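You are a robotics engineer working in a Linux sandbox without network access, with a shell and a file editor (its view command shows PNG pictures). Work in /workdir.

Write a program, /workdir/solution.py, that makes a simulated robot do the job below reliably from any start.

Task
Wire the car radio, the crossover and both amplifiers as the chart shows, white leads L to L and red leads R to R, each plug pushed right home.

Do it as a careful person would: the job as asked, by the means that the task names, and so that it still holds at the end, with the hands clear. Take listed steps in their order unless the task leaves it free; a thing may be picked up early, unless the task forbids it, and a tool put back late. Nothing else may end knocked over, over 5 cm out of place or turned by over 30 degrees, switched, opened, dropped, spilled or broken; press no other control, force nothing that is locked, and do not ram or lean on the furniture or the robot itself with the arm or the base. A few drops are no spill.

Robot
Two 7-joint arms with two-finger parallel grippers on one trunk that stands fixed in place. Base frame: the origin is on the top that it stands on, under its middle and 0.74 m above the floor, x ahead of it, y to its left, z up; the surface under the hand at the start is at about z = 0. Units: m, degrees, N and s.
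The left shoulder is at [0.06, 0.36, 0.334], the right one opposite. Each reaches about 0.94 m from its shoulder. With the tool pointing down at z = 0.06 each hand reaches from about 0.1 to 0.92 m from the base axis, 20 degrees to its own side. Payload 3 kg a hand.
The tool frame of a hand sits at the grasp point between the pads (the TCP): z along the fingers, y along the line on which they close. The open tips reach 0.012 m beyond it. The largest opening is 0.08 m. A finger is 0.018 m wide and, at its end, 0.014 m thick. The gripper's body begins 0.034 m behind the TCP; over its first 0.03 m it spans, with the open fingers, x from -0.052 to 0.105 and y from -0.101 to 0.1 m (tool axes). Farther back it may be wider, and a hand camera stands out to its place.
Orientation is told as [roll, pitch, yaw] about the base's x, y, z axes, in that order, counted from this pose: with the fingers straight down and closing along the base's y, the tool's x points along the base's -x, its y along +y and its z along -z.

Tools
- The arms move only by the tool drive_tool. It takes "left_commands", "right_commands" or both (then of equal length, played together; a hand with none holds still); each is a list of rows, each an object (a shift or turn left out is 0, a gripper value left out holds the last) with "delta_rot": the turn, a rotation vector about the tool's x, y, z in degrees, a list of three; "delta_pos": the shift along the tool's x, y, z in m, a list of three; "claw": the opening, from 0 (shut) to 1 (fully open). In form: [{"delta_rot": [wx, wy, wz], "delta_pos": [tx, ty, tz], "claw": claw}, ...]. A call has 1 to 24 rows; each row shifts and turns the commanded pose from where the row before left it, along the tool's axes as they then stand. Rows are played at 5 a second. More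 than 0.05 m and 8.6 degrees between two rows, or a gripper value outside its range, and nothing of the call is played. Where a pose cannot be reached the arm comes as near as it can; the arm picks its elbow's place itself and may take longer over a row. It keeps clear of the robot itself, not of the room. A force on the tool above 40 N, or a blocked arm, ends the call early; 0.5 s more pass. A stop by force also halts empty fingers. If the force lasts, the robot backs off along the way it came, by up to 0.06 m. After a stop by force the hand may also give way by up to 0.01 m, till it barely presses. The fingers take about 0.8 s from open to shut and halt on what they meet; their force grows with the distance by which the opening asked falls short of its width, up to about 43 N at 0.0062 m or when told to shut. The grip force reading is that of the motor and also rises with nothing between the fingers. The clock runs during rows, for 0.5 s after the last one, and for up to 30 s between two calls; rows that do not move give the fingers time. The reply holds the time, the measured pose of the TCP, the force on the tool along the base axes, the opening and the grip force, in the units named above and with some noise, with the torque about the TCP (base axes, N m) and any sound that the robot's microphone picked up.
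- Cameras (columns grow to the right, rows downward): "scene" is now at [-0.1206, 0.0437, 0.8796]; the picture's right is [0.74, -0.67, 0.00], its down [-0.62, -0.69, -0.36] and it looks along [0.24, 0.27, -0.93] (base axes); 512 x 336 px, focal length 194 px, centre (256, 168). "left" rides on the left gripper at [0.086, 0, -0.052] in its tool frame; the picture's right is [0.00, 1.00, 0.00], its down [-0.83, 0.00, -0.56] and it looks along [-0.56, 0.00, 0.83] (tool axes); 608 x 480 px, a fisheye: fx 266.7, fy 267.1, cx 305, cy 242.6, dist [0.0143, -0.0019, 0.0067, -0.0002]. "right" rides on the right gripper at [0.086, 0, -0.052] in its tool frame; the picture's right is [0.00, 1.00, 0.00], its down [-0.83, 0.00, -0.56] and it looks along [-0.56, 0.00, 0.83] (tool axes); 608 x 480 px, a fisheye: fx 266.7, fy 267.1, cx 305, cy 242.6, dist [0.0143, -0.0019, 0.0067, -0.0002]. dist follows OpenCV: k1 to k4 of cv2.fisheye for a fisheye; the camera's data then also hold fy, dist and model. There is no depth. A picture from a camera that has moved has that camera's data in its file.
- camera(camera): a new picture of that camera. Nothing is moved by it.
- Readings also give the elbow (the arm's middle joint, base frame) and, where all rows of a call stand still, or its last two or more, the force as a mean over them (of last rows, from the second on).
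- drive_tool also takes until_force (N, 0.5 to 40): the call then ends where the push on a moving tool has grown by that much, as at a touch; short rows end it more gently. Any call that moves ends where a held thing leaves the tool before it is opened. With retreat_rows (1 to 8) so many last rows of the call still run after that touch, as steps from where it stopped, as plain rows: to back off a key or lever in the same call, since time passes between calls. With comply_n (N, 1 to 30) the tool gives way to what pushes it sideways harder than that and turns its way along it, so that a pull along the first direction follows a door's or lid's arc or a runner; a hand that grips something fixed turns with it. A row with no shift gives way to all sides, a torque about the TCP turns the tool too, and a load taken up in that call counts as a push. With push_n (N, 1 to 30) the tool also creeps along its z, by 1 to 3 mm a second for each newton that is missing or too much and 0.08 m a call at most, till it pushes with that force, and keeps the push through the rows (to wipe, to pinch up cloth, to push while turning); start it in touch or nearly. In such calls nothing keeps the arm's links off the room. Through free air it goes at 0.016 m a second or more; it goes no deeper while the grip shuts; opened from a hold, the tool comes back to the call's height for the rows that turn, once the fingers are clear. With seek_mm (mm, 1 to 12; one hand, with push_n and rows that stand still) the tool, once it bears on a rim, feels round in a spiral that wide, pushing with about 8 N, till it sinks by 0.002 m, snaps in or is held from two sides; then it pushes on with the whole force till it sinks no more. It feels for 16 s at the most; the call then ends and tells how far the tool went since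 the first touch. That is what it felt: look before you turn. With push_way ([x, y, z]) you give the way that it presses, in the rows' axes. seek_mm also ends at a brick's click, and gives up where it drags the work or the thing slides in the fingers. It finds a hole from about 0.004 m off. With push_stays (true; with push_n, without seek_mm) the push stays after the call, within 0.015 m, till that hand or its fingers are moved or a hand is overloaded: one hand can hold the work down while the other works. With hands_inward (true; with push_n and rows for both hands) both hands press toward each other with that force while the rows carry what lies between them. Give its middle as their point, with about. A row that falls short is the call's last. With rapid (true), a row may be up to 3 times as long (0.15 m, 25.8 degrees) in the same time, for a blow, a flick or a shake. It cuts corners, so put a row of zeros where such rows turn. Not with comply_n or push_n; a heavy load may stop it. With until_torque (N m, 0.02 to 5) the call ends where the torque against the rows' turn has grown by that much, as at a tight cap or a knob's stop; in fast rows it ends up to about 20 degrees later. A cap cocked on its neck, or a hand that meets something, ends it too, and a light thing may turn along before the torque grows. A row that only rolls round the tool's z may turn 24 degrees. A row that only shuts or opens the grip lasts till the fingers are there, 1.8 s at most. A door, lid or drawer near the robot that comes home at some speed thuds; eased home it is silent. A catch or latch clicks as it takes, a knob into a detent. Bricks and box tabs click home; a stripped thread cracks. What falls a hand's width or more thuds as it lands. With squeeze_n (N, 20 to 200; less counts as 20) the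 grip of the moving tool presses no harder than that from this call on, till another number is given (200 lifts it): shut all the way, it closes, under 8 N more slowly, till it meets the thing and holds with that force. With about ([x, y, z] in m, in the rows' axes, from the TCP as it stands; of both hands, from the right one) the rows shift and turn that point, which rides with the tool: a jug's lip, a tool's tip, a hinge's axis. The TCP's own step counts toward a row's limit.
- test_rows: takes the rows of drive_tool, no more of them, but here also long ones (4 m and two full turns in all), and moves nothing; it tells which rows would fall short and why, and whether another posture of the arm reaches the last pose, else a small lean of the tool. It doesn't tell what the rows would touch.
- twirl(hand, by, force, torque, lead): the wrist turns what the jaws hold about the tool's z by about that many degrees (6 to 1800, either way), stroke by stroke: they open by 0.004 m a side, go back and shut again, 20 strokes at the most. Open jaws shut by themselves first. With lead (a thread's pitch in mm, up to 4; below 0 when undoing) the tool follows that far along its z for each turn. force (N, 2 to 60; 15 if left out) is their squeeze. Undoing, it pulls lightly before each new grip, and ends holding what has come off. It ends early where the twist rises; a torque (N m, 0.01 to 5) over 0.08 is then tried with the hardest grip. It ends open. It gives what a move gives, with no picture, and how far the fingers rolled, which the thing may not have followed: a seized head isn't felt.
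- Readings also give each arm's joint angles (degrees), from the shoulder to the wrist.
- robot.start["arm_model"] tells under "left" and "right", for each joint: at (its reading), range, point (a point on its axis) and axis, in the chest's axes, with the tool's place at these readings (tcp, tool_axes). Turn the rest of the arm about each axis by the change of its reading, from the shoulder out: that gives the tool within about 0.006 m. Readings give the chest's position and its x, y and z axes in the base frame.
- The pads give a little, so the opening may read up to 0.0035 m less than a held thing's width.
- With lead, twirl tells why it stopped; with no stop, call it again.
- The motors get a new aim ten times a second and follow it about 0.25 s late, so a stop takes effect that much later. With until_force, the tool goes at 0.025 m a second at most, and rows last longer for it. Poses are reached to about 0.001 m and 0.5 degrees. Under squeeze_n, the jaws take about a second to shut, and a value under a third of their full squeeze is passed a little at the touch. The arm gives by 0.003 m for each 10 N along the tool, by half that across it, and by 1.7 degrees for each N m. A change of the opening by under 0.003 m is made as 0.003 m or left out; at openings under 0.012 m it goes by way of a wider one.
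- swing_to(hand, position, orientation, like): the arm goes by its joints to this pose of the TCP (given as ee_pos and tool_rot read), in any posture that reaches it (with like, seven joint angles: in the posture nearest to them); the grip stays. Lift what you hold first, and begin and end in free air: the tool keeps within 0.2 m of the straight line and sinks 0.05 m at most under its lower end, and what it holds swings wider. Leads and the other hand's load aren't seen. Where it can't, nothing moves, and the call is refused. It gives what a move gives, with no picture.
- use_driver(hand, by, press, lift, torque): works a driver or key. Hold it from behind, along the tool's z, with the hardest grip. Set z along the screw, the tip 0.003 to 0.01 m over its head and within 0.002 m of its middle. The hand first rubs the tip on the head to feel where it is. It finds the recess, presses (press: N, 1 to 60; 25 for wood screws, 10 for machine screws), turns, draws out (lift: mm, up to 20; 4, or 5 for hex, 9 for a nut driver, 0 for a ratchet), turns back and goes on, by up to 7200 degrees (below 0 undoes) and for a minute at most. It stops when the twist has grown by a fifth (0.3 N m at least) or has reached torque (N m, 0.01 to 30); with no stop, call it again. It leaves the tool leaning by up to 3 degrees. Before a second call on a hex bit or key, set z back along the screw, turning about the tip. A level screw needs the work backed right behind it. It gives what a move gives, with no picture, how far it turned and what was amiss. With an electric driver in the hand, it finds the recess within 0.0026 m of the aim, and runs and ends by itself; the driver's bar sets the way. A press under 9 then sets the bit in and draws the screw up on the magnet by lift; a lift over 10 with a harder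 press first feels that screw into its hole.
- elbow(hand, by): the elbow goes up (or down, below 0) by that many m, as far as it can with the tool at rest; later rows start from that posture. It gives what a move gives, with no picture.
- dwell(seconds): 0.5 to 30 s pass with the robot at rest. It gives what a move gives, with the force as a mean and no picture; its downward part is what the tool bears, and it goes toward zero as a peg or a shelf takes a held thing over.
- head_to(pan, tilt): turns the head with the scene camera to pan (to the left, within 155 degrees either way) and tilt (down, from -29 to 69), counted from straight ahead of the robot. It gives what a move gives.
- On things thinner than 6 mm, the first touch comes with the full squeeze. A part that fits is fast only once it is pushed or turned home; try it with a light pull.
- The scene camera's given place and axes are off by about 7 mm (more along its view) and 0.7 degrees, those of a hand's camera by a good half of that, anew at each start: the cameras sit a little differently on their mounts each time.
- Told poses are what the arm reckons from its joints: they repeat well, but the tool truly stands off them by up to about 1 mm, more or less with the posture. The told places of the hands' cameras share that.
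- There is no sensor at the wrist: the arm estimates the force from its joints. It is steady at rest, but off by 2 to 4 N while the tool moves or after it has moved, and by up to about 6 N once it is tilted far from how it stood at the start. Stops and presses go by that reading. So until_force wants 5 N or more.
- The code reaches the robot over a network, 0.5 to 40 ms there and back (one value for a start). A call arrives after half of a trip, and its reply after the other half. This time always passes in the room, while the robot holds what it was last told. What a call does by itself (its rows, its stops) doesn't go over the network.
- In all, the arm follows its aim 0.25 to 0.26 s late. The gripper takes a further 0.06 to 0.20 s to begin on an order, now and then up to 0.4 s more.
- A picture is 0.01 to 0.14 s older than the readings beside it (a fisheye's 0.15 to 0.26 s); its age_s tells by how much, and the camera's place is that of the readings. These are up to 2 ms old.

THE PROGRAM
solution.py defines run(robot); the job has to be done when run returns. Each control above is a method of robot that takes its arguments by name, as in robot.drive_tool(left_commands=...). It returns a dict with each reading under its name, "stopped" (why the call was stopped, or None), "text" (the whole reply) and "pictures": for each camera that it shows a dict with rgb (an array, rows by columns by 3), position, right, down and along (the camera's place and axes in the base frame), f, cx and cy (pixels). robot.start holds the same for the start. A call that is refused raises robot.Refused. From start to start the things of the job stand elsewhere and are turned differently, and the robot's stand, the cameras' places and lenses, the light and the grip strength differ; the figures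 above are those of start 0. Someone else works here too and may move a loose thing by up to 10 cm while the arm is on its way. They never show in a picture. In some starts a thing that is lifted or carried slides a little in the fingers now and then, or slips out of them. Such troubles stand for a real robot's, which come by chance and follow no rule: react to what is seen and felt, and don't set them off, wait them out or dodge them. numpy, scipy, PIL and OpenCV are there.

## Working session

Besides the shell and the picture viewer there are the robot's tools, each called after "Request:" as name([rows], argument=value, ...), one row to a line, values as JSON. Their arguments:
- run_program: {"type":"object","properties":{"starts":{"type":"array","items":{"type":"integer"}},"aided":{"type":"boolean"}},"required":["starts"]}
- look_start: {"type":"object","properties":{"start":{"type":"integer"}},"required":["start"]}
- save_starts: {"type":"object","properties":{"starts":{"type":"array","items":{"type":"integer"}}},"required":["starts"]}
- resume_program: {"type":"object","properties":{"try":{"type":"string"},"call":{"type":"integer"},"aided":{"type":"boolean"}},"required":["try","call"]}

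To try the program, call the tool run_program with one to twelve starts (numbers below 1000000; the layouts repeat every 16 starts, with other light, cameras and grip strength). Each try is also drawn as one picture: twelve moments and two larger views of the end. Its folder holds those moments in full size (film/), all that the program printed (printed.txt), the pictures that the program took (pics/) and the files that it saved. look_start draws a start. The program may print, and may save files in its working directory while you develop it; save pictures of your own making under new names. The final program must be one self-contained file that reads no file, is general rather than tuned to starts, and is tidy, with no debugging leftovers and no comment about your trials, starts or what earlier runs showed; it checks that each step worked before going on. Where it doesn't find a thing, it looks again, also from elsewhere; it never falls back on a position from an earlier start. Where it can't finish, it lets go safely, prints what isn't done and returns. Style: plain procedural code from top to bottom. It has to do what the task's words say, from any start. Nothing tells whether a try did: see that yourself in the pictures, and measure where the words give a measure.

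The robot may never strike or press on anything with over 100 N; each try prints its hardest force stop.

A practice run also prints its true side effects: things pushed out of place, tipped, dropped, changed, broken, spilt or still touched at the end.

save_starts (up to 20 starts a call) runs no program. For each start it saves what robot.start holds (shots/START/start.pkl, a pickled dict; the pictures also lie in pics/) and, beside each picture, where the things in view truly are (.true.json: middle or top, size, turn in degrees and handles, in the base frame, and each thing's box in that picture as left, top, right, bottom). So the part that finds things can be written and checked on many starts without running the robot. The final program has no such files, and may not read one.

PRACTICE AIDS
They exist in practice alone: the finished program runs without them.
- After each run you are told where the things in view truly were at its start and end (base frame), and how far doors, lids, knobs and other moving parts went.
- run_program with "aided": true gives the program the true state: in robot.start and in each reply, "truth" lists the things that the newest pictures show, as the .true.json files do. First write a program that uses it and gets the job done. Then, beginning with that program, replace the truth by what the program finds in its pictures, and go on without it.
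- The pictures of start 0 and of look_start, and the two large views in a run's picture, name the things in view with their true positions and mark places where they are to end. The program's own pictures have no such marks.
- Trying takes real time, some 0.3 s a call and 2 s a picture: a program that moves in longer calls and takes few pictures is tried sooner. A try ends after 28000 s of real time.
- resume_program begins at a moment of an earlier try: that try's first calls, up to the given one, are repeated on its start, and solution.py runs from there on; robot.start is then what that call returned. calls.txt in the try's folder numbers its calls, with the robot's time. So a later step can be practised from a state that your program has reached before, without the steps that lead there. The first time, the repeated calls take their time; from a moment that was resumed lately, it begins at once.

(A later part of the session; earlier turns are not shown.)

```bash
cd /workdir && cat src/10_head.py src/20_motion.py src/30_camera.py src/40_units.py
```

```text
"""Wire the car radio, the crossover and both amplifiers with the six audio leads.

The hand cameras are calibrated on the sockets. Then, again and again, the table is
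surveyed, the leads are traced, and one plug is carried to its socket and pushed home.
A plug that cannot be taken where it lies is first drawn into the open.

Poses are [x, y, z, roll, pitch, yaw] and the spots of plugs and cords are [x, y, z, yaw],
in the base frame, in metres and degrees. A socket is (pair, colour).
"""
import itertools

import cv2
import numpy as np
from scipy.optimize import least_squares
from scipy.spatial.transform import Rotation

HANDS = ("left", "right")
COLOURS = ("white", "red")

# The chart: which pair of sockets is joined to which. White is L, red is R.
CHART = (("low", "bass"), ("high", "treble"), ("radio", "in"))

# The units: depth, width and height, the mix of red, green and blue in which the top outshines the front,
# and the middle of each socket pair along the front.
UNITS = {
    "radio": {"size": (0.150, 0.172, 0.050), "tint": (1, 1, 1), "pairs": {"radio": 0.0}},
    "crossover": {"size": (0.100, 0.246, 0.050), "tint": (-1, 0, 1),
                  "pairs": {"in": 0.082, "high": 0.0, "low": -0.082}},
    "treble": {"size": (0.130, 0.136, 0.050), "tint": (1, 0, 0), "pairs": {"treble": 0.0}},
    "bass": {"size": (0.160, 0.190, 0.056), "tint": (1, 0, 0), "pairs": {"bass": 0.0}},
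}
SOCKET_SIDE = {"white": 0.018, "red": -0.018}
SOCKET_HEIGHT = 0.032
CROSSOVER_TO_WALL = 0.522
CROSSOVER_TO_EDGE = 0.69

# The leads. A plug's place is the middle of its body.
PLUG_RADIUS = 0.006
RADIUS = {"plug": PLUG_RADIUS, "cord": 0.002}
RAISED = 0.018
BODY_TO_TIP = 0.025
BODY_TO_MOUTH = 0.016
HOME_GAP = 0.0013
CORD_LENGTH = 0.435
CORD_STEP = 0.005
CORD_HEIGHTS = np.arange(0.002, 0.069, 0.003)
HALF_TURN = np.array([0.0, 0.0, 0.0, 180.0])

# What a traced cord costs at the most if it is plain, or if it is to be trusted, and what it costs if it is lost.
PLAIN_CORD = 20.0
TRUSTED_CORD = 40.0
LOST_CORD = 80.0

# The robot.
SHOULDER = {"left": np.array([0.06, 0.36]), "right": np.array([0.06, -0.36])}
SHOULDER_HEIGHT = 0.334
HEAD_POST = np.array([-0.01, 0.0])
SIDE = {"left": 1, "right": -1}
OTHER = {"left": "right", "right": "left"}
FINGERS_DOWN = np.diag([-1.0, 1.0, -1.0])
OPENING = {"plug": 0.022, "cord": 0.016}
TABLE_CLEARANCE = {"plug": 0.0015, "cord": 0.0005}
HELD_WIDTH = {"plug": (0.009, 0.0125), "cord": (0.002, 0.0042)}
SET_DOWN_HEIGHT = {"plug": 0.021, "cord": 0.027}
HOVER_HEIGHT = 0.09
LOOKOUT_HEIGHT = 0.26
HANDS_APART = 0.34
TUG_LIMIT = 15.0
MOST_ROUNDS = 90

# What the program knows so far; run() sets it up.
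STATE = {}


# ---------------------------------------------------------------- moving

def wrap(angle):
    return (angle + 180.0) % 360.0 - 180.0


def unit_vector(yaw):
    return np.stack([np.cos(np.radians(yaw)), np.sin(np.radians(yaw))], axis=-1)


def heading_of(vector):
    return np.degrees(np.arctan2(vector[..., 1], vector[..., 0]))


def other_leg(hypotenuse, leg):
    return np.sqrt(max(hypotenuse ** 2 - leg ** 2, 0.0))


def axes_of(pose):
    return Rotation.from_euler("xyz", pose[..., 3:], degrees=True).as_matrix() @ FINGERS_DOWN


def wrist_middle(hand, place):
    """The yaw at which the last joint stands in the middle of its range."""
    return heading_of(place[..., :2] - SHOULDER[hand]) - 45.0 * SIDE[hand]


def make_pose(hand, place, yaw=0.0, pitch=0.0, roll=0.0):
    """A pose whose yaw is counted the way round that the wrist can turn."""
    middle = wrist_middle(hand, np.asarray(place))
    return np.array([*place, roll, pitch, middle + wrap(yaw - middle)], float)


def listen(reply):
    """Note the sounds in a reply. A pop tells that some plug has come loose, so that none is sure any more."""
    STATE["heard"] += str(reply.get("heard") or "")
    if "pop" in str(reply.get("heard")):
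        STATE["sure"].clear()
    return reply


def keep(reply):
    STATE["reply"] = listen(reply)
    return reply


def reading(hand, name):
    return STATE["reply"][f"{hand}_{name}"]


def pose_of(hand):
    roll, pitch, yaw = reading(hand, "tool_rot")
    return make_pose(hand, reading(hand, "ee_pos"), yaw, pitch, roll)


def raised(pose, height):
    return np.array([pose[0], pose[1], height, *pose[3:]])


def flange_of(poses):
    return poses[..., :3] - 0.21 * axes_of(poses)[..., 2]


def front_line():
    return min(unit[0] for unit in STATE["units"].values())


def wall_line():
    """The y of the wall on the left; it is not known before the units are found."""
    return STATE["units"]["crossover"][1] + CROSSOVER_TO_WALL if STATE["units"] else np.inf


def edge_line():
    """The y of the table's edge on the right."""
    return STATE["units"]["crossover"][1] - CROSSOVER_TO_EDGE


def in_the_open(hand, pose):
    """The nearest pose at which the hand turns freely, away from the fronts, the robot's own parts and the wall."""
    pose = np.array(pose, float)
    if pose[2] < 0.07:
        pose[0] = min(pose[0], front_line() - 0.047)
    lean = flange_of(pose)[:2] - pose[:2]
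    for centre, radius in ((HEAD_POST, 0.19), (SHOULDER[OTHER[hand]] - lean, 0.21), (SHOULDER[hand] - lean, 0.306)):
        offset = pose[:2] - centre
        pose[:2] = centre + offset * max(1.0, radius / np.linalg.norm(offset))
    limit = wall_line() - 0.12 - max(lean[1], 0.0)
    if pose[1] > limit:
        pose[:2] = max(pose[0], centre[0] + other_leg(radius, limit - centre[1])), limit
    return pose


def route(hand, start, goal):
    """Poses that lead from one pose to another through the open."""
    first, last = in_the_open(hand, start), in_the_open(hand, goal)
    count = int(np.linalg.norm(last[:2] - first[:2]) / 0.11) + 1
    return [in_the_open(hand, first + (last - first) * k / count) for k in range(count + 1)] + [goal]


def rows_through(hand, poses, step, turn):
    """Rows that lead from where the hand stands through these poses."""
    rows, last = [], pose_of(hand)
    for goal in poses:
        change = goal - last
        count = int(np.ceil(max(np.linalg.norm(change[:3]) / step, np.abs(change[3:]).sum() / turn) - 1e-4))
        for k in range(count):
            before, after = axes_of(last + change * k / count), axes_of(last + change * (k + 1) / count)
            rows.append({"delta_pos": (before.T @ change[:3] / count).tolist(),
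                         "delta_rot": Rotation.from_matrix(before.T @ after).as_rotvec(degrees=True).tolist()})
        last = goal
    return rows or [{}]


def drive(hand, rows, **options):
    """Play the rows; True if they were neither stopped nor refused."""
    try:
        for first in range(0, len(rows), 24):
            if keep(STATE["robot"].drive_tool(**{f"{hand}_commands": rows[first:first + 24]}, **options))["stopped"]:
                return False
    except STATE["robot"].Refused:
        return False
    return True


def move(hand, poses, step=0.045, opening=None, **options):
    """Go through the poses; True if the hand arrived."""
    rows = rows_through(hand, poses, step, 8.3)
    if opening is not None:
        rows[0]["claw"] = opening / 0.08
    unstopped = drive(hand, rows, **options)
    miss = pose_of(hand) - poses[-1]
    return unstopped and np.linalg.norm(miss[:3]) < 0.008 and np.abs(wrap(miss[3:])).max() < 3.0


def in_reach(hand, poses):
    """Ask the robot whether it can go through the poses from where it stands."""
    rows = rows_through(hand, poses, 0.25, 90.0)[:24]
    try:
        return "fall short" not in listen(STATE["robot"].test_rows(**{f"{hand}_commands": rows}))["text"]
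    except STATE["robot"].Refused:
        return False


# ---------------------------------------------------------------- pictures

def remounted(picture, error):
    """The picture with its camera shifted and turned (in its own axes) by the mount's error."""
    axes = picture["told_axes"]
    return dict(picture, position=picture["told_position"] + axes @ error[:3],
                axes=axes @ Rotation.from_rotvec(error[3:]).as_matrix())


def prepared(raw, camera):
    picture = {"rgb": np.asarray(raw["rgb"])[..., :3], "camera": camera,
               "told_position": np.asarray(raw["position"], float),
               "told_axes": np.stack([raw["right"], raw["down"], raw["along"]], axis=1),
               "focal": np.array([raw["f"], raw.get("fy", raw["f"])]),
               "centre": np.array([raw["cx"], raw["cy"]]),
               "dist": np.asarray(raw["dist"]) if raw.get("model") == "fisheye" else None}
    return remounted(picture, STATE["mount"][camera])


def photograph(hand):
    """A picture from a hand's camera, taken once the arm has come to rest."""
    keep(STATE["robot"].dwell(seconds=0.5))
    picture = prepared(listen(STATE["robot"].camera(camera=hand))["pictures"][hand], hand)
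    picture["pose"] = pose_of(hand)
    return picture


def project(picture, points):
    local = (np.asarray(points) - picture["position"]) @ picture["axes"]
    if picture["dist"] is None:
        return picture["centre"] + picture["focal"] * local[..., :2] / np.maximum(local[..., 2:], 1e-6)
    radius = np.hypot(local[..., 0], local[..., 1]) + 1e-12
    angle = np.arctan2(radius, local[..., 2])
    bent = angle * np.polyval([*picture["dist"][::-1], 1.0], angle ** 2)
    return picture["centre"] + picture["focal"] * local[..., :2] * (bent / radius)[..., None]


def sample(picture, points):
    """The picture's colours at a grid of points in the room."""
    parts = np.array_split(points, 1 + points.size // 100000)
    pixels = np.concatenate([np.float32(project(picture, part)) for part in parts])
    return cv2.remap(picture["rgb"], pixels[..., 0], pixels[..., 1], cv2.INTER_CUBIC).astype(np.float32)


def level_grid(corner, shape, pitch, height):
    """Points of a level plane; rows run along x and columns along y."""
    xs, ys = (np.float32(start + pitch * np.arange(count)) for start, count in zip(corner, shape))
    return np.stack(np.broadcast_arrays(xs[:, None], ys, np.float32(height)), axis=-1)


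# ---------------------------------------------------------------- the units and their sockets

def top_colour(unit, rgb):
    """Where the picture has the colour of this unit's top."""
    red, green, blue = np.moveaxis(cv2.GaussianBlur(rgb, (0, 0), 1.0) + 4.0, -1, 0)
    if unit == "crossover":
        return (blue > 1.2 * red) & (blue > 1.05 * green)
    if unit == "treble":
        return (red > 1.6 * green) & (blue > 0.65 * green)
    if unit == "bass":
        return (red > 1.02 * green) & (red < 1.6 * green) & (green > 1.3 * blue)
    return (red > 0.97 * green) & (red < 1.35 * green) & (blue > 0.75 * green) & (blue < 1.15 * green) & (green > 20)


def find_top(unit, pictures, corner, extent):
    """The middle of the unit's front edge, sought in a level window, or None."""
    depth, width, height = UNITS[unit]["size"]
    pitch = 0.002
    grid = level_grid(corner, (int(extent[0] / pitch), int(extent[1] / pitch)), pitch, height)
    inner = (int(width / pitch) | 1, int(depth / pitch) | 1)
    outer = (inner[0] + 12, inner[1] + 12)
    best, place = 0.25, None
    for picture in pictures:
        mask = top_colour(unit, sample(picture, grid)).astype(np.float32)
        on, near = (cv2.boxFilter(mask, -1, size, normalize=False, borderType=cv2.BORDER_CONSTANT)
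                    for size in (inner, outer))
        score = on / np.prod(inner) - 0.5 * (near - on) / (np.prod(outer) - np.prod(inner))
        slant = np.abs(grid[..., 1] - picture["position"][1]) / picture["position"][2]
        _, value, _, (column, row) = cv2.minMaxLoc(score / (1.0 + 0.5 * slant ** 2))
        if value > best:
            best, place = value, np.array([grid[row, column, 0] - depth / 2, grid[row, column, 1], 0.0])
    return place


def unit_of(socket):
    return next(unit for unit in UNITS if socket[0] in UNITS[unit]["pairs"])


def socket_place(socket, units=None):
    """The mouth of a socket, given as (pair, colour), and the yaw of a plug that stands in it."""
    pair, colour = socket
    unit = unit_of(socket)
    x, y, yaw = (units or STATE["units"])[unit]
    side = (UNITS[unit]["pairs"][pair] + SOCKET_SIDE[colour]) * unit_vector(yaw + 90.0)
    return np.array([x + side[0], y + side[1], SOCKET_HEIGHT]), yaw


def ring_match(picture, place, yaw, colour, sideways, upward):
    """How well a ring matches round this place on a front: scores, and the points they belong to."""
    pitch, half = 0.0004, 30
    ups, sides = (np.arange(-half - int(reach / pitch), half + int(reach / pitch) + 1) * pitch
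                  for reach in (upward, sideways))
    points = place + sides[None, :, None] * [*unit_vector(yaw + 90.0), 0.0] + ups[:, None, None] * [0.0, 0.0, 1.0]
    rgb = sample(picture, points)
    strength = rgb[..., 0] - rgb[..., 1] if colour == "red" else rgb.min(axis=-1)
    radius = np.hypot(*np.mgrid[-half:half + 1, -half:half + 1]) * pitch
    ring = cv2.GaussianBlur(((radius < 0.008) & (radius > 0.0025)).astype(np.float32), (0, 0), 1.3)
    return cv2.matchTemplate(strength, ring, cv2.TM_CCOEFF_NORMED), points[half:-half, half:-half]


def find_ring(picture, place, yaw, colour, search):
    """The middle of the socket's ring close to this place, or None."""
    match, points = ring_match(picture, place, yaw, colour, search, search)
    _, value, _, (column, row) = cv2.minMaxLoc(match)
    if value < 0.78 or not (0 < row < match.shape[0] - 1 and 0 < column < match.shape[1] - 1):
        return None
    up, side = ((line[0] - line[2]) / (2 * (line[0] - 2 * line[1] + line[2]) - 1e-9)
                for line in (match[row - 1:row + 2, column], match[row, column - 1:column + 2]))
    return points[row, column] + up * (points[1, 0] - points[0, 0]) + side * (points[0, 1] - points[0, 0])


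def front_shift(picture, sockets, search):
    """The level shift that lays a unit's sockets best onto the rings in the picture."""
    best, shift = -1.0, None
    for ahead in np.arange(-search, search + 0.001, 0.003):
        total = 0.0
        for socket in sockets:
            place, yaw = socket_place(socket)
            match, points = ring_match(picture, place + [ahead, 0, 0], yaw, socket[1], search, 0.0013)
            total = total + match.max(axis=0)
        if total.max() > best:
            best, shift = total.max(), points[len(points) // 2, total.argmax()] - place
    return shift


def ring_sightings(pictures, search):
    """Every ring that the pictures show from close by, with its pixel."""
    sightings = []
    for picture, unit in itertools.product(pictures, UNITS):
        picture = remounted(picture, STATE["mount"][picture["camera"]])
        sockets = [socket for socket in itertools.product(UNITS[unit]["pairs"], COLOURS)
                   if np.linalg.norm(socket_place((socket[0], "red"))[0] - picture["position"]) < 0.28]
        shift = front_shift(picture, sockets, search) if sockets and search else 0.0
        for socket in sockets:
            place, yaw = socket_place(socket)
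            ring = find_ring(picture, place + shift, yaw, socket[1], 0.005)
            if ring is not None:
                sightings.append((picture, socket, project(picture, ring)))
    return sightings


def adjust(sightings):
    """Fit the units' places and the hand cameras' mounts to the sighted rings."""
    rough = np.concatenate([STATE["units"][unit] for unit in UNITS])
    spread = np.array([0.02, 0.02, 1.5] * len(UNITS) + [0.004, 0.004, 0.006, 0.007, 0.007, 0.007] * 2)
    expected = np.concatenate([rough * np.tile([1, 1, 0], len(UNITS)), np.zeros(12)])

    def unpack(values):
        return dict(zip(UNITS, values[:-12].reshape(-1, 3))), dict(zip(HANDS, values[-12:].reshape(2, 6)))

    def misses(values):
        units, mounts = unpack(values)
        seen = [project(remounted(picture, mounts[picture["camera"]]), socket_place(socket, units)[0]) - pixel
                for picture, socket, pixel in sightings]
        return np.concatenate([*seen, 0.4 * (values - expected) / spread])

    first = np.concatenate([rough, *(STATE["mount"][hand] for hand in HANDS)])
    fit = least_squares(misses, first, loss="soft_l1", f_scale=0.6, x_scale=spread, max_nfev=30)
    units, mounts = unpack(fit.x)
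    STATE["units"].update(units)
    STATE["mount"].update(mounts)
    errors = np.linalg.norm(fit.fun[:2 * len(sightings)].reshape(-1, 2), axis=1)
    return [sighting for sighting, error in zip(sightings, errors) if error < 1.5]
```

```bash
cd /workdir && cat src/50_leads.py src/60_looking.py
```

```text
# ---------------------------------------------------------------- maps of the table

def ramp(values, low, high):
    return np.clip((values - low) / (high - low), 0.0, 1.0)


def combinations(*choices):
    """A row for every way to take one number from each of the choices."""
    return np.array(list(itertools.product(*choices)), float)


def table_view(picture, corner, extent):
    """A map of the table, a millimetre to the pixel, of what looks white, red or golden against it."""
    rows = int(1000 * min(extent[0], front_line() + 0.012 - corner[0]))
    grid = level_grid(corner, (rows, int(1000 * extent[1])), 0.001, PLUG_RADIUS)
    rgb = np.clip(sample(picture, grid), 0, 255)
    bare = rgb[:int(1000 * (front_line() - 0.003 - corner[0]))].astype(np.uint8)
    table = cv2.medianBlur(np.pad(bare, ((0, 40), (0, 0), (0, 0)), mode="reflect"), 45)[:rows]
    contrast = np.log((cv2.GaussianBlur(rgb, (0, 0), 0.7) + 5.0) / (np.float32(table) + 5.0))
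    red, green, blue = np.moveaxis(contrast, -1, 0)
    seen = rgb.max(axis=-1) > 4
    sight = np.float32(picture["position"]) - grid
    for shoulder in SHOULDER.values():
        towards = np.float32(shoulder) - grid[..., :2]
        share = np.clip((towards * sight[..., :2]).sum(-1) / ((sight[..., :2] ** 2).sum(-1) + 1e-9), 0.0, 1.0)
        seen &= np.linalg.norm(towards - share[..., None] * sight[..., :2], axis=-1) > 0.085
    seen &= (grid[..., 0] < front_line()) | (table.max(axis=-1) > 25)
    maps = {"red": ramp(red - green, 0.28, 0.6),
            "white": ramp(green + 0.6 * np.minimum(red - green, 0.2), 0.16, 0.52) * ramp(green - blue, 0.2, 0.05),
            "gold": ramp(green - blue, 0.08, 0.28) * ramp(red, 0.05, 0.3),
            "weight": (0.3 / np.linalg.norm(sight, axis=-1)) ** 3}
    view = {name: values * seen for name, values in maps.items()}
    view["clutter"] = np.minimum(view["red"] + view["white"] + view["gold"], 1.0)
    view.update(corner=np.asarray(corner), camera=picture["position"], picture=picture)
    return view


def read_map(image, corner, points):
    """The values of a map at these points."""
    cells = ((points[..., :2] - corner) * 1000.0).astype(np.float32)
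    rows = cells.reshape(-1, cells.shape[-2], 2)
    return cv2.remap(image, rows[..., 1], rows[..., 0], cv2.INTER_LINEAR).reshape(cells.shape[:-1])


def look_up(view, layer, points):
    """What one of the view's maps shows along the lines of sight through these points in the room."""
    camera = view["camera"]
    on_table = camera + (points - camera) * (camera[2] - PLUG_RADIUS) / (camera[2] - points[..., 2:])
    return read_map(view[layer], view["corner"], on_table)


def level_map(views, layer, height):
    """A map of how far all views agree that there is something of this layer at this height."""
    total, weight = 0.02, 0.05
    for view in views:
        scale = (view["camera"][2] - PLUG_RADIUS) / (view["camera"][2] - height)
        row, column = (view["camera"][:2] - view["corner"]) * 1000.0 * (1.0 - scale)
        warp, flags = np.array([[scale, 0, column], [0, scale, row]]), cv2.INTER_LINEAR | cv2.WARP_INVERSE_MAP
        values, weights = (cv2.warpAffine(view[name], warp, view[name].shape[::-1], flags=flags)
                           for name in (layer, "weight"))
        total, weight = total + values * weights, weight + weights
    return total / weight


def drawn(views, lines, width):
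    """A map with these lines on it."""
    image = np.zeros(views[0]["clutter"].shape, np.uint8)
    cells = [np.round((line[:, :2] - views[0]["corner"]) * 1000).astype(np.int32)[:, ::-1].copy() for line in lines]
    return cv2.polylines(image, cells, False, 1, width)


def distance_map(taken):
    return np.minimum(cv2.distanceTransform(1 - taken, cv2.DIST_L2, 3) / 1000.0, 1.0)


def patch(spots, ahead, aside):
    """For each spot the points that lie so many millimetres ahead of it and beside it."""
    ahead, aside = (0.001 * values.ravel() for values in np.meshgrid(ahead, aside))
    forward = unit_vector(spots[:, 3])[:, None]
    points = np.repeat(spots[:, None, :3], len(ahead), axis=1)
    points[..., :2] += forward * ahead[:, None] + forward[..., ::-1] * [-1, 1] * aside[:, None]
    return points


# ---------------------------------------------------------------- finding the plugs

def plug_score(view, colour, spots):
    """How much each spot looks like the middle of a plug's body: about 1 for a plain one."""
    def mean(layer, ahead, aside):
        return look_up(view, layer, patch(spots, ahead, aside)).mean(axis=1)

    along = (-10.5, -7, -3.5, 0, 3.5, 7, 10.5)
    return (mean(colour, along, (-4.5, -2, 2, 4.5)) - 0.5 * mean(colour, along, (-8.5, 8.5))
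            - 0.5 * mean(colour, (14, 17, 21, 25), (-4.5, -2, 2, 4.5)) - 0.3 * mean(colour, (-15, -18), (-6, 6))
            + 0.3 * mean(colour, (-15, -19, -23), (-1, 1)) + 0.6 * mean("gold", (13.5, 15.5, 18, 21), (-2.5, 0, 2.5))
            - 0.3)


def cord_score(view, colour, spots):
    """How much each spot looks like the middle of a piece of cord: about 1 for a plain one."""
    along = np.arange(-12, 13, 3)
    return (look_up(view, colour, patch(spots, along, (-1.5, 0, 1.5))).mean(axis=1)
            - 0.5 * look_up(view, colour, patch(spots, along, (-4.5, 4.5))).mean(axis=1))


def joint_score(views, colour, spots, score=plug_score):
    """The score over all views, in which the near ones count most."""
    weights = [look_up(view, "weight", spots[:, None, :3])[:, 0] for view in views]
    return sum(weight * score(view, colour, spots) for view, weight in zip(views, weights)) / (sum(weights) + 0.01)


def all_ways_round(places, height):
    """Spots at these places and this height, turned every way."""
    yaws = np.arange(0.0, 360.0, 12.0)
    return np.column_stack([np.repeat(places, len(yaws), axis=0), np.full(len(yaws) * len(places), height),
                            np.tile(yaws, len(places))])


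def in_parts(score, spots):
    """The scores of any number of spots, worked out a few thousand at a time."""
    return np.concatenate([np.zeros(0)] + [score(spots[first:first + 4000]) for first in range(0, len(spots), 4000)])


def gap_to_bases(places):
    return np.min([np.linalg.norm(places[..., :2] - base, axis=-1) for base in SHOULDER.values()], axis=0) - 0.1


def settled(views, colour, spot, rise):
    """The spot close to this one that looks most like a plug, and its score."""
    steps = combinations(range(-2, 3), range(-2, 3), (-rise, 0.0, rise) if rise else (0.0,), range(-2, 3))
    for size in (1.0, 0.4):
        near = spot + size * steps * [0.0007, 0.0007, 1.0, 3.0]
        scores = joint_score(views, colour, near)
        spot = near[scores.argmax()]
    return spot, scores.max()


def same_plug(spots, spot):
    """Whether the spots lie on the plug at this spot."""
    offset = spots[..., :2] - spot[:2]
    return ((np.abs(offset @ unit_vector(spot[3])) < 0.022) & (np.abs(offset @ unit_vector(spot[3] + 90.0)) < 0.009)
            & (np.abs(spots[..., 2] - spot[2]) < 0.014))


def plugs_in_view(view, colour):
    """The spots at which one view shows a plug, taken to lie on the table."""
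    thick = np.argwhere(cv2.GaussianBlur(view[colour], (0, 0), 3.5)[::2, ::2] > 0.62) * 0.002 + view["corner"]
    spots = all_ways_round(thick, PLUG_RADIUS)
    scores = in_parts(lambda part: plug_score(view, colour, part), spots)
    found = []
    while scores.max(initial=0.0) > 0.35:
        found.append(spots[scores.argmax()])
        scores[same_plug(spots, found[-1])] = 0.0
    return found


def on_sight_line(view, spot, heights):
    """The spots at these heights that the view shows in the same place as this one."""
    shares = (view["camera"][2] - heights) / (view["camera"][2] - spot[2])
    places = view["camera"] + shares[:, None] * (spot[:3] - view["camera"])
    return np.column_stack([places, np.full(len(heights), spot[3])])


def standing_spot(socket):
    """The spot of a plug that is home in this socket."""
    place, yaw = socket_place(socket)
    return np.array([*(place[:2] - BODY_TO_MOUTH * unit_vector(yaw)), place[2], yaw])


def is_plausible(views, spot, score):
    """Whether a loose plug can be at this spot. A faint, raised one that shows no gold is a crossing of cords."""
    if spot[0] > front_line() - 0.002 and spot[2] < 0.05 or gap_to_bases(spot) < 0.0:
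        return False
    gold = np.mean([look_up(view, "gold", patch(spot[None], (13.5, 15.5, 18, 21), (-2.5, 0, 2.5))) for view in views])
    return score > (0.33 if spot[2] < 0.02 or gold > 0.02 else 0.65)


def loose_plugs(views, colour):
    """The spots of the plugs of this colour that are not in a socket, the plainest first."""
    found = []
    heights = np.arange(PLUG_RADIUS, 0.065, 0.002)
    for view in views:
        for spot in plugs_in_view(view, colour):
            if abs(spot[1] - view["camera"][1]) < 0.40:
                line = on_sight_line(view, spot, heights)
                likeliest = line[(joint_score(views, colour, line) - 3.0 * heights).argmax()]
                found.append(settled(views, colour, likeliest, 0.002))
    standing = [standing_spot(socket) for socket in STATE["plugged"] if socket[1] == colour]
    plugs = list(standing)
    for spot, score in sorted(found, key=lambda item: -item[1]):
        if not any(same_plug(spot, other) for other in plugs) and is_plausible(views, spot, score):
            plugs.append(spot)
    return plugs[len(standing):6]


def front_offset(picture, socket):
    """How many millimetres beyond its known place the picture shows the top edge of the front over this socket."""
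    unit, (place, yaw) = UNITS[unit_of(socket)], socket_place(socket)
    along, spot = np.arange(-6.0, 6.0, 0.25), np.array([[*place[:2], unit["size"][2], yaw]])
    strips = sample(picture, patch(spot, along, np.linspace(-36, 36, 17)).reshape(17, -1, 3)) @ unit["tint"]
    return along[8 + np.correlate(np.median(strips, axis=0), [-1.0] * 8 + [1.0] * 8).argmax()]


def seat_gap(views, socket):
    """How far the plug in this socket stands out beyond home, or None if there is none in it."""
    spot, colour = standing_spot(socket), socket[1]
    body = patch(spot[None], range(-14, -1, 2), (-4, -2, 2, 4))
    weights = [look_up(view, "weight", body).mean() for view in views]
    filled = [np.mean([look_up(view, layer, body) for layer in (colour, "clutter")]) for view in views]
    if np.dot(filled, weights) < 0.55 * sum(weights):
        return None
    along, edges = np.arange(-4.0, 20.0, 0.25), 0.0
    for view, weight in zip(views, weights):
        points = patch(spot[None], along + front_offset(view["picture"], socket), (-3, -1, 1, 3))
        strip = sample(view["picture"], points.reshape(4, -1, 3)).mean(axis=0)
        signal = strip[:, 0] - strip[:, 1] if colour == "red" else strip[:, 2]
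        edges = edges + weight ** 2 * np.correlate(signal, [1.0] * 12 + [-1.0] * 12) / (np.median(signal[:40]) + 5.0)
    return 0.001 * (13.5 - along[12 + edges.argmax()])


# ---------------------------------------------------------------- tracing the cords

def cord_costs(views, colour):
    """For every height a map of what it costs a cord of this colour to run through a place."""
    other = COLOURS[colour == COLOURS[0]]
    views = [dict(view, likely=cv2.GaussianBlur(np.maximum(view[colour], 0.55 * view[other]), (0, 0), 1.0))
             for view in views]
    costs = np.empty((len(CORD_HEIGHTS), *views[0][colour].shape), np.float16)
    for level, height in enumerate(CORD_HEIGHTS):
        costs[level] = 2.0 * ramp(level_map(views, "likely", height), 0.8, 0.0) ** 1.5 + 2.0 * height
    costs[:, [0, -1]] = costs[:, :, [0, -1]] = 2.0
    return costs


def follow_cord(costs, corner, start):
    """Beam search along a cord: for every step the likeliest ends, their costs and their parents."""
    rises, turns = combinations((0, -1, 1), (0, 3, -3, 7, -7, 12, -12, 20, -20, 34, -34)).T
    level_step = CORD_HEIGHTS[1] - CORD_HEIGHTS[0]
    strides = np.sqrt(CORD_STEP ** 2 - (0.7 * rises * level_step) ** 2)
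    ends, totals, bends, steps = start[None], np.zeros(1), np.zeros(1), []
    for _ in range(int(1.15 * CORD_LENGTH / CORD_STEP)):
        yaws = ends[:, 3:] + turns
        places = ends[:, None, :2] + strides[:, None] * unit_vector(yaws)
        heights = np.clip(ends[:, 2:3] + rises * level_step, CORD_HEIGHTS[0], CORD_HEIGHTS[-1])
        grown = np.column_stack([places.reshape(-1, 2), heights.ravel(), yaws.ravel()])
        cells = np.rint((grown[:, [2, 0, 1]] - [CORD_HEIGHTS[0], *corner]) / [level_step, 0.001, 0.001]).astype(int)
        seen = costs.ravel()[np.ravel_multi_index(cells.T, costs.shape, mode="clip")]
        sums = seen + (totals[:, None] + 0.12 * (turns / 15) ** 2 + 0.25 * ((turns - bends[:, None]) / 10) ** 2
                       + 0.1 * np.abs(rises)).ravel()
        order = np.argsort(sums)[:3000]
        bins = np.floor(grown[order] / [0.003, 0.002, 0.005, 9.0]) @ [1e8, 1e5, 1e3, 1.0]
        kept = order[np.sort(np.unique(bins, return_index=True)[1])[:500]]
        ends, totals, bends = grown[kept], sums[kept], turns[kept % len(turns)]
        steps.append((ends, totals, kept // len(turns)))
    return steps


def cord_path(steps, last, index):
    path = []
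    for ends, _, parents in steps[last::-1]:
        path.append(ends[index])
        index = parents[index]
    return np.array(path[::-1])


def plain_part(steps):
    """As much of a followed cord as is plain to see."""
    plain = [step for step, (_, totals, _) in enumerate(steps[:int(CORD_LENGTH / CORD_STEP)])
             if totals[0] < 6 + 0.35 * step]
    return cord_path(steps, max(plain, default=0), 0)


def cord_start(spot):
    """Where the cord leaves the plug at this spot, and its heading there."""
    return np.array([*(spot[:2] - 0.018 * unit_vector(spot[3])), spot[2], spot[3] + 180.0])


def link_cost(links, pair):
    return links[pair][0] if pair in links else LOST_CORD


def cord_links(costs, corner, ends):
    """For pairs of these numbered ends the likeliest cord between them, as (cost, path from the first to the second).

    Each end is also given as much of its cord as is plain to see.
    """
    links = {}
    for first, end in ends.items():
        steps = follow_cord(costs, corner, cord_start(end["spot"]))
        end["cord"] = plain_part(steps)
        for second, other in ends.items():
            goal = cord_start(other["spot"])
            for step in range(int(0.8 * CORD_LENGTH / CORD_STEP), len(steps) * (second != first)):
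                tips, totals, _ = steps[step]
                sums = (totals + (((tips[:, :3] - goal[:3]) / [0.004, 0.004, 0.008]) ** 2).sum(axis=1)
                        + (wrap(tips[:, 3] - goal[3] + 180.0) / 20) ** 2
                        + (((step + 1) * CORD_STEP - CORD_LENGTH) / 0.012) ** 2)
                if sums.min() < link_cost(links, (first, second)):
                    path = cord_path(steps, step, sums.argmin())
                    links[first, second] = sums.min(), path
                    links[second, first] = sums.min(), path[::-1] + HALF_TURN
    return links


def line_of(end):
    """The line from the tip of this end's plug on along its cord."""
    return np.vstack([patch(end["spot"][None], (25, 0), (0,))[0], end["cord"][:, :3]])


def stray_end(views, colour, costs, ends):
    """For a lead that shows no plug: a stand-in for an end, on a cord that belongs to none of these ends, or None."""
    corner = views[0]["corner"]
    apart = distance_map(drawn(views, [line_of(end) for end in ends], 1)) > 0.03
    places = np.argwhere(((level_map(views, colour, RADIUS["cord"]) > 0.6) & apart)[::2, ::2]) * 0.002 + corner
    in_view = (places[:, 0] < front_line() - 0.02) & (gap_to_bases(places) > 0.015)
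    spots = all_ways_round(places[in_view], RADIUS["cord"])
    scores = in_parts(lambda part: joint_score(views, colour, part, cord_score), spots)
    if scores.max(initial=0.0) < 0.5:
        return None
    best = spots[scores.argmax()]
    cord = max((plain_part(follow_cord(costs, corner, start)) for start in (best, best + HALF_TURN)), key=len)
    return {"spot": cord[0] - HALF_TURN, "socket": None, "stand-in": True, "cord": cord[:44]}


def is_seen(end):
    return end is not None and "stand-in" not in end


def pairings(items):
    if not items:
        yield []
    for k in range(1, len(items)):
        for rest in pairings(items[1:k] + items[k + 1:]):
            yield [(items[0], items[k])] + rest


def partner_of(socket):
    return next((link[link[0] == socket[0]], socket[1]) for link in CHART if socket[0] in link)


def unlikeness(first, second):
    """What speaks against two ends being of one lead, apart from the cords."""
    cost = 0.0
    for end, other in ((first, second), (second, first)):
        if end and end["socket"]:
            partner = partner_of(end["socket"])
            if (other and other["socket"]) != (partner if partner in STATE["plugged"] else None):
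                cost += 40.0
    if first and second:
        now = np.array([first["spot"][:2], second["spot"][:2]])
        if any(np.abs(now[::way] - before).max() < 0.008 for before in STATE["pairs seen"] for way in (1, -1)):
            cost -= 20.0
    return cost


def ranked_pairings(ends, links):
    """All ways to pair the six ends, each with its cost, the best first."""
    return sorted((sum(link_cost(links, pair) + unlikeness(*map(ends.get, pair)) for pair in pairs), pairs)
                  for pairs in pairings(list(range(6))))


def trace_leads(views):
    """The leads, each with its two ends. An end has a spot, a cord and perhaps a socket; it is None if it was not seen.

    Cords that are not plain are traced a second time, with the plain ones taken off the map.
    """
    leads, corner = [], views[0]["corner"]
    for colour in COLOURS:
        ends = [{"spot": standing_spot(socket), "socket": socket} for socket in STATE["plugged"] if socket[1] == colour]
        ends = dict(enumerate(ends + [{"spot": spot, "socket": None} for spot in loose_plugs(views, colour)]))
        costs = cord_costs(views, colour)
        links = cord_links(costs, corner, ends)
        plain = [pair for pair in ranked_pairings(ends, links)[0][1] if link_cost(links, pair) < PLAIN_CORD]
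        if 0 < len(plain) < 3:
            np.maximum(costs, drawn(views, [links[pair][1] for pair in plain], 7), out=costs)
            second_try = cord_links(costs, corner, {key: end for key, end in ends.items() if key not in sum(plain, ())})
            links.update({pair: link for pair, link in second_try.items() if link[0] < link_cost(links, pair)})
        ranked = ranked_pairings(ends, links)
        for first, second in ranked[0][1]:
            for pair in ((first, second), (second, first)):
                if pair in links:
                    ends[pair[0]]["cord"] = links[pair][1]
            if first not in ends:
                ends[first] = stray_end(views, colour, costs, list(filter(None, ends.values())))
            rival = min(cost for cost, pairs in ranked if (first, second) not in pairs)
            leads.append({"colour": colour, "ends": (ends.get(first), ends.get(second)), "margin": rival - ranked[0][0],
                          "cost": link_cost(links, (first, second))})
    return leads


# ---------------------------------------------------------------- looking round

def lookout(hand, y, height=LOOKOUT_HEIGHT):
    return make_pose(hand, [0.35, y, height], 0.0, 20.0)


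def swing(hand, pose, like):
    """Go to the pose by the joints, in the posture nearest to these angles; True if the hand arrived."""
    position, orientation = pose[:3].tolist(), wrap(pose[3:]).tolist()
    try:
        keep(STATE["robot"].swing_to(hand=hand, position=position, orientation=orientation, like=like))
    except STATE["robot"].Refused:
        return False
    return np.linalg.norm(pose_of(hand)[:3] - pose[:3]) < 0.01


def go_aloft(hand, goal):
    """Take the empty hand clear of the table, the wall and both arms, turn it straight and swing it to a high pose.

    The elbow ends in line with the hand, and so away from the wall.
    """
    here = pose_of(hand)
    aside = SIDE[hand] * max(HANDS_APART - SIDE[hand] * (here[1] - pose_of(OTHER[hand])[1]), 0.0)
    if here[2] < 0.18 or abs(wrap(here[5])) > 15.0 or aside:
        lifted, higher = (raised(here, max(here[2], height)) for height in (HOVER_HEIGHT, 0.12))
        apart = in_the_open(hand, higher + [0.0, aside, 0.0, 0.0, 0.0, 0.0])
        y = min(apart[1], wall_line() - 0.25)
        x = max(apart[0], SHOULDER[hand][0] + other_leg(0.36, y - SHOULDER[hand][1]))
        clear = make_pose(hand, [x, y, max(here[2], 0.19)])
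        move(hand, [lifted, *route(hand, higher, apart), *route(hand, apart, clear)])
    turn = -SIDE[hand] * heading_of(goal[:2] - SHOULDER[hand])
    if not swing(hand, goal, [turn, -15.0, 0.0, 140.0, 0.0, 60.0, turn]):
        move(hand, route(hand, pose_of(hand), goal))


def station(hand):
    """The y at which a hand waits and looks while the other one works."""
    return STATE["units"]["crossover"][1] + {"left": 0.22, "right": -0.34}[hand]


def make_room(hand, reach):
    """Take the other hand out of the way of this one, which is to go as far as these y."""
    other = OTHER[hand]
    side, middle = SIDE[other], STATE["units"]["crossover"][1]
    needed = min(max(side * y for y in reach) + 0.40, side * middle + {"left": 0.40, "right": 0.85}[other])
    if side * pose_of(other)[1] < needed - 0.02:
        go_aloft(other, lookout(other, side * needed))


def find_units():
    """Find the four units from above; True if all were found."""
    pictures = []
    for shift, height in ((0.0, LOOKOUT_HEIGHT), (-0.14, 0.30), (0.08, 0.22)):
        goals = {"left": 0.33 + shift, "right": -0.17 + shift}
        for hand in sorted(HANDS, key=lambda hand: SIDE[hand] * (pose_of(hand)[1] - goals[hand])):
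            go_aloft(hand, lookout(hand, goals[hand], height))
        pictures += [photograph(hand) for hand in HANDS]
        middle = find_top("crossover", pictures, (0.3, -0.4), (0.35, 1.1))
        if middle is not None:
            units = {unit: find_top(unit, pictures, middle[:2] - [0.05, 0.65], (0.27, 1.1)) for unit in UNITS}
            if all(place is not None for place in units.values()):
                STATE["units"].update(units)
                return True
    return False


def measure_sockets():
    """Look at the sockets from close by with both hands; True if every unit was measured."""
    rounds = {"right": ((-0.12, -25), (-0.28, 25), (-0.40, -20)), "left": ((-0.06, 25), (0.12, -25), (0.22, 20))}
    pictures = []
    for back, height in ((0.03, 0.10), (0.05, 0.115), (0.015, 0.125)):
        x, y = STATE["units"]["crossover"][:2]
        for hand, stops in rounds.items():
            make_room(hand, [y + offset for offset, _ in stops])
            for offset, yaw in stops:
                if move(hand, [make_pose(hand, [x - back, y + offset, height], yaw)]):
                    pictures.append(photograph(hand))
            go_aloft(hand, lookout(hand, station(hand)))
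        adjust(ring_sightings(pictures, 0.039))
        rings = adjust(ring_sightings(pictures, 0.0))
        pairs = [socket[0] for _, socket, _ in rings]
        cameras = [picture["camera"] for picture, _, _ in rings]
        if min(pairs.count(pair) for link in CHART for pair in link) >= 2 and min(map(cameras.count, HANDS)) >= 8:
            return True
    return False


def survey(shift):
    """Four views that cover the table in front of the units, taken this far to the left of their usual places.

    The hand that has just worked goes first.
    """
    middle, views = STATE["units"]["crossover"][1] - 0.06, []
    corner, extent = (0.03, edge_line()), (0.4, wall_line() - edge_line())
    first = max(HANDS, key=lambda hand: abs(pose_of(hand)[2] - LOOKOUT_HEIGHT))
    behind = make_pose(first, [0.22, min(middle + shift, 0.12), LOOKOUT_HEIGHT], 0.0, 10.0)
    make_room(first, [middle + shift, behind[1]])
    for hand, pose in ((first, behind), (first, lookout(first, middle + shift)),
                       *((hand, lookout(hand, station(hand) + shift)) for hand in (first, OTHER[first]))):
        go_aloft(hand, pose)
        views.append(table_view(photograph(hand), corner, extent))
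    return views
```

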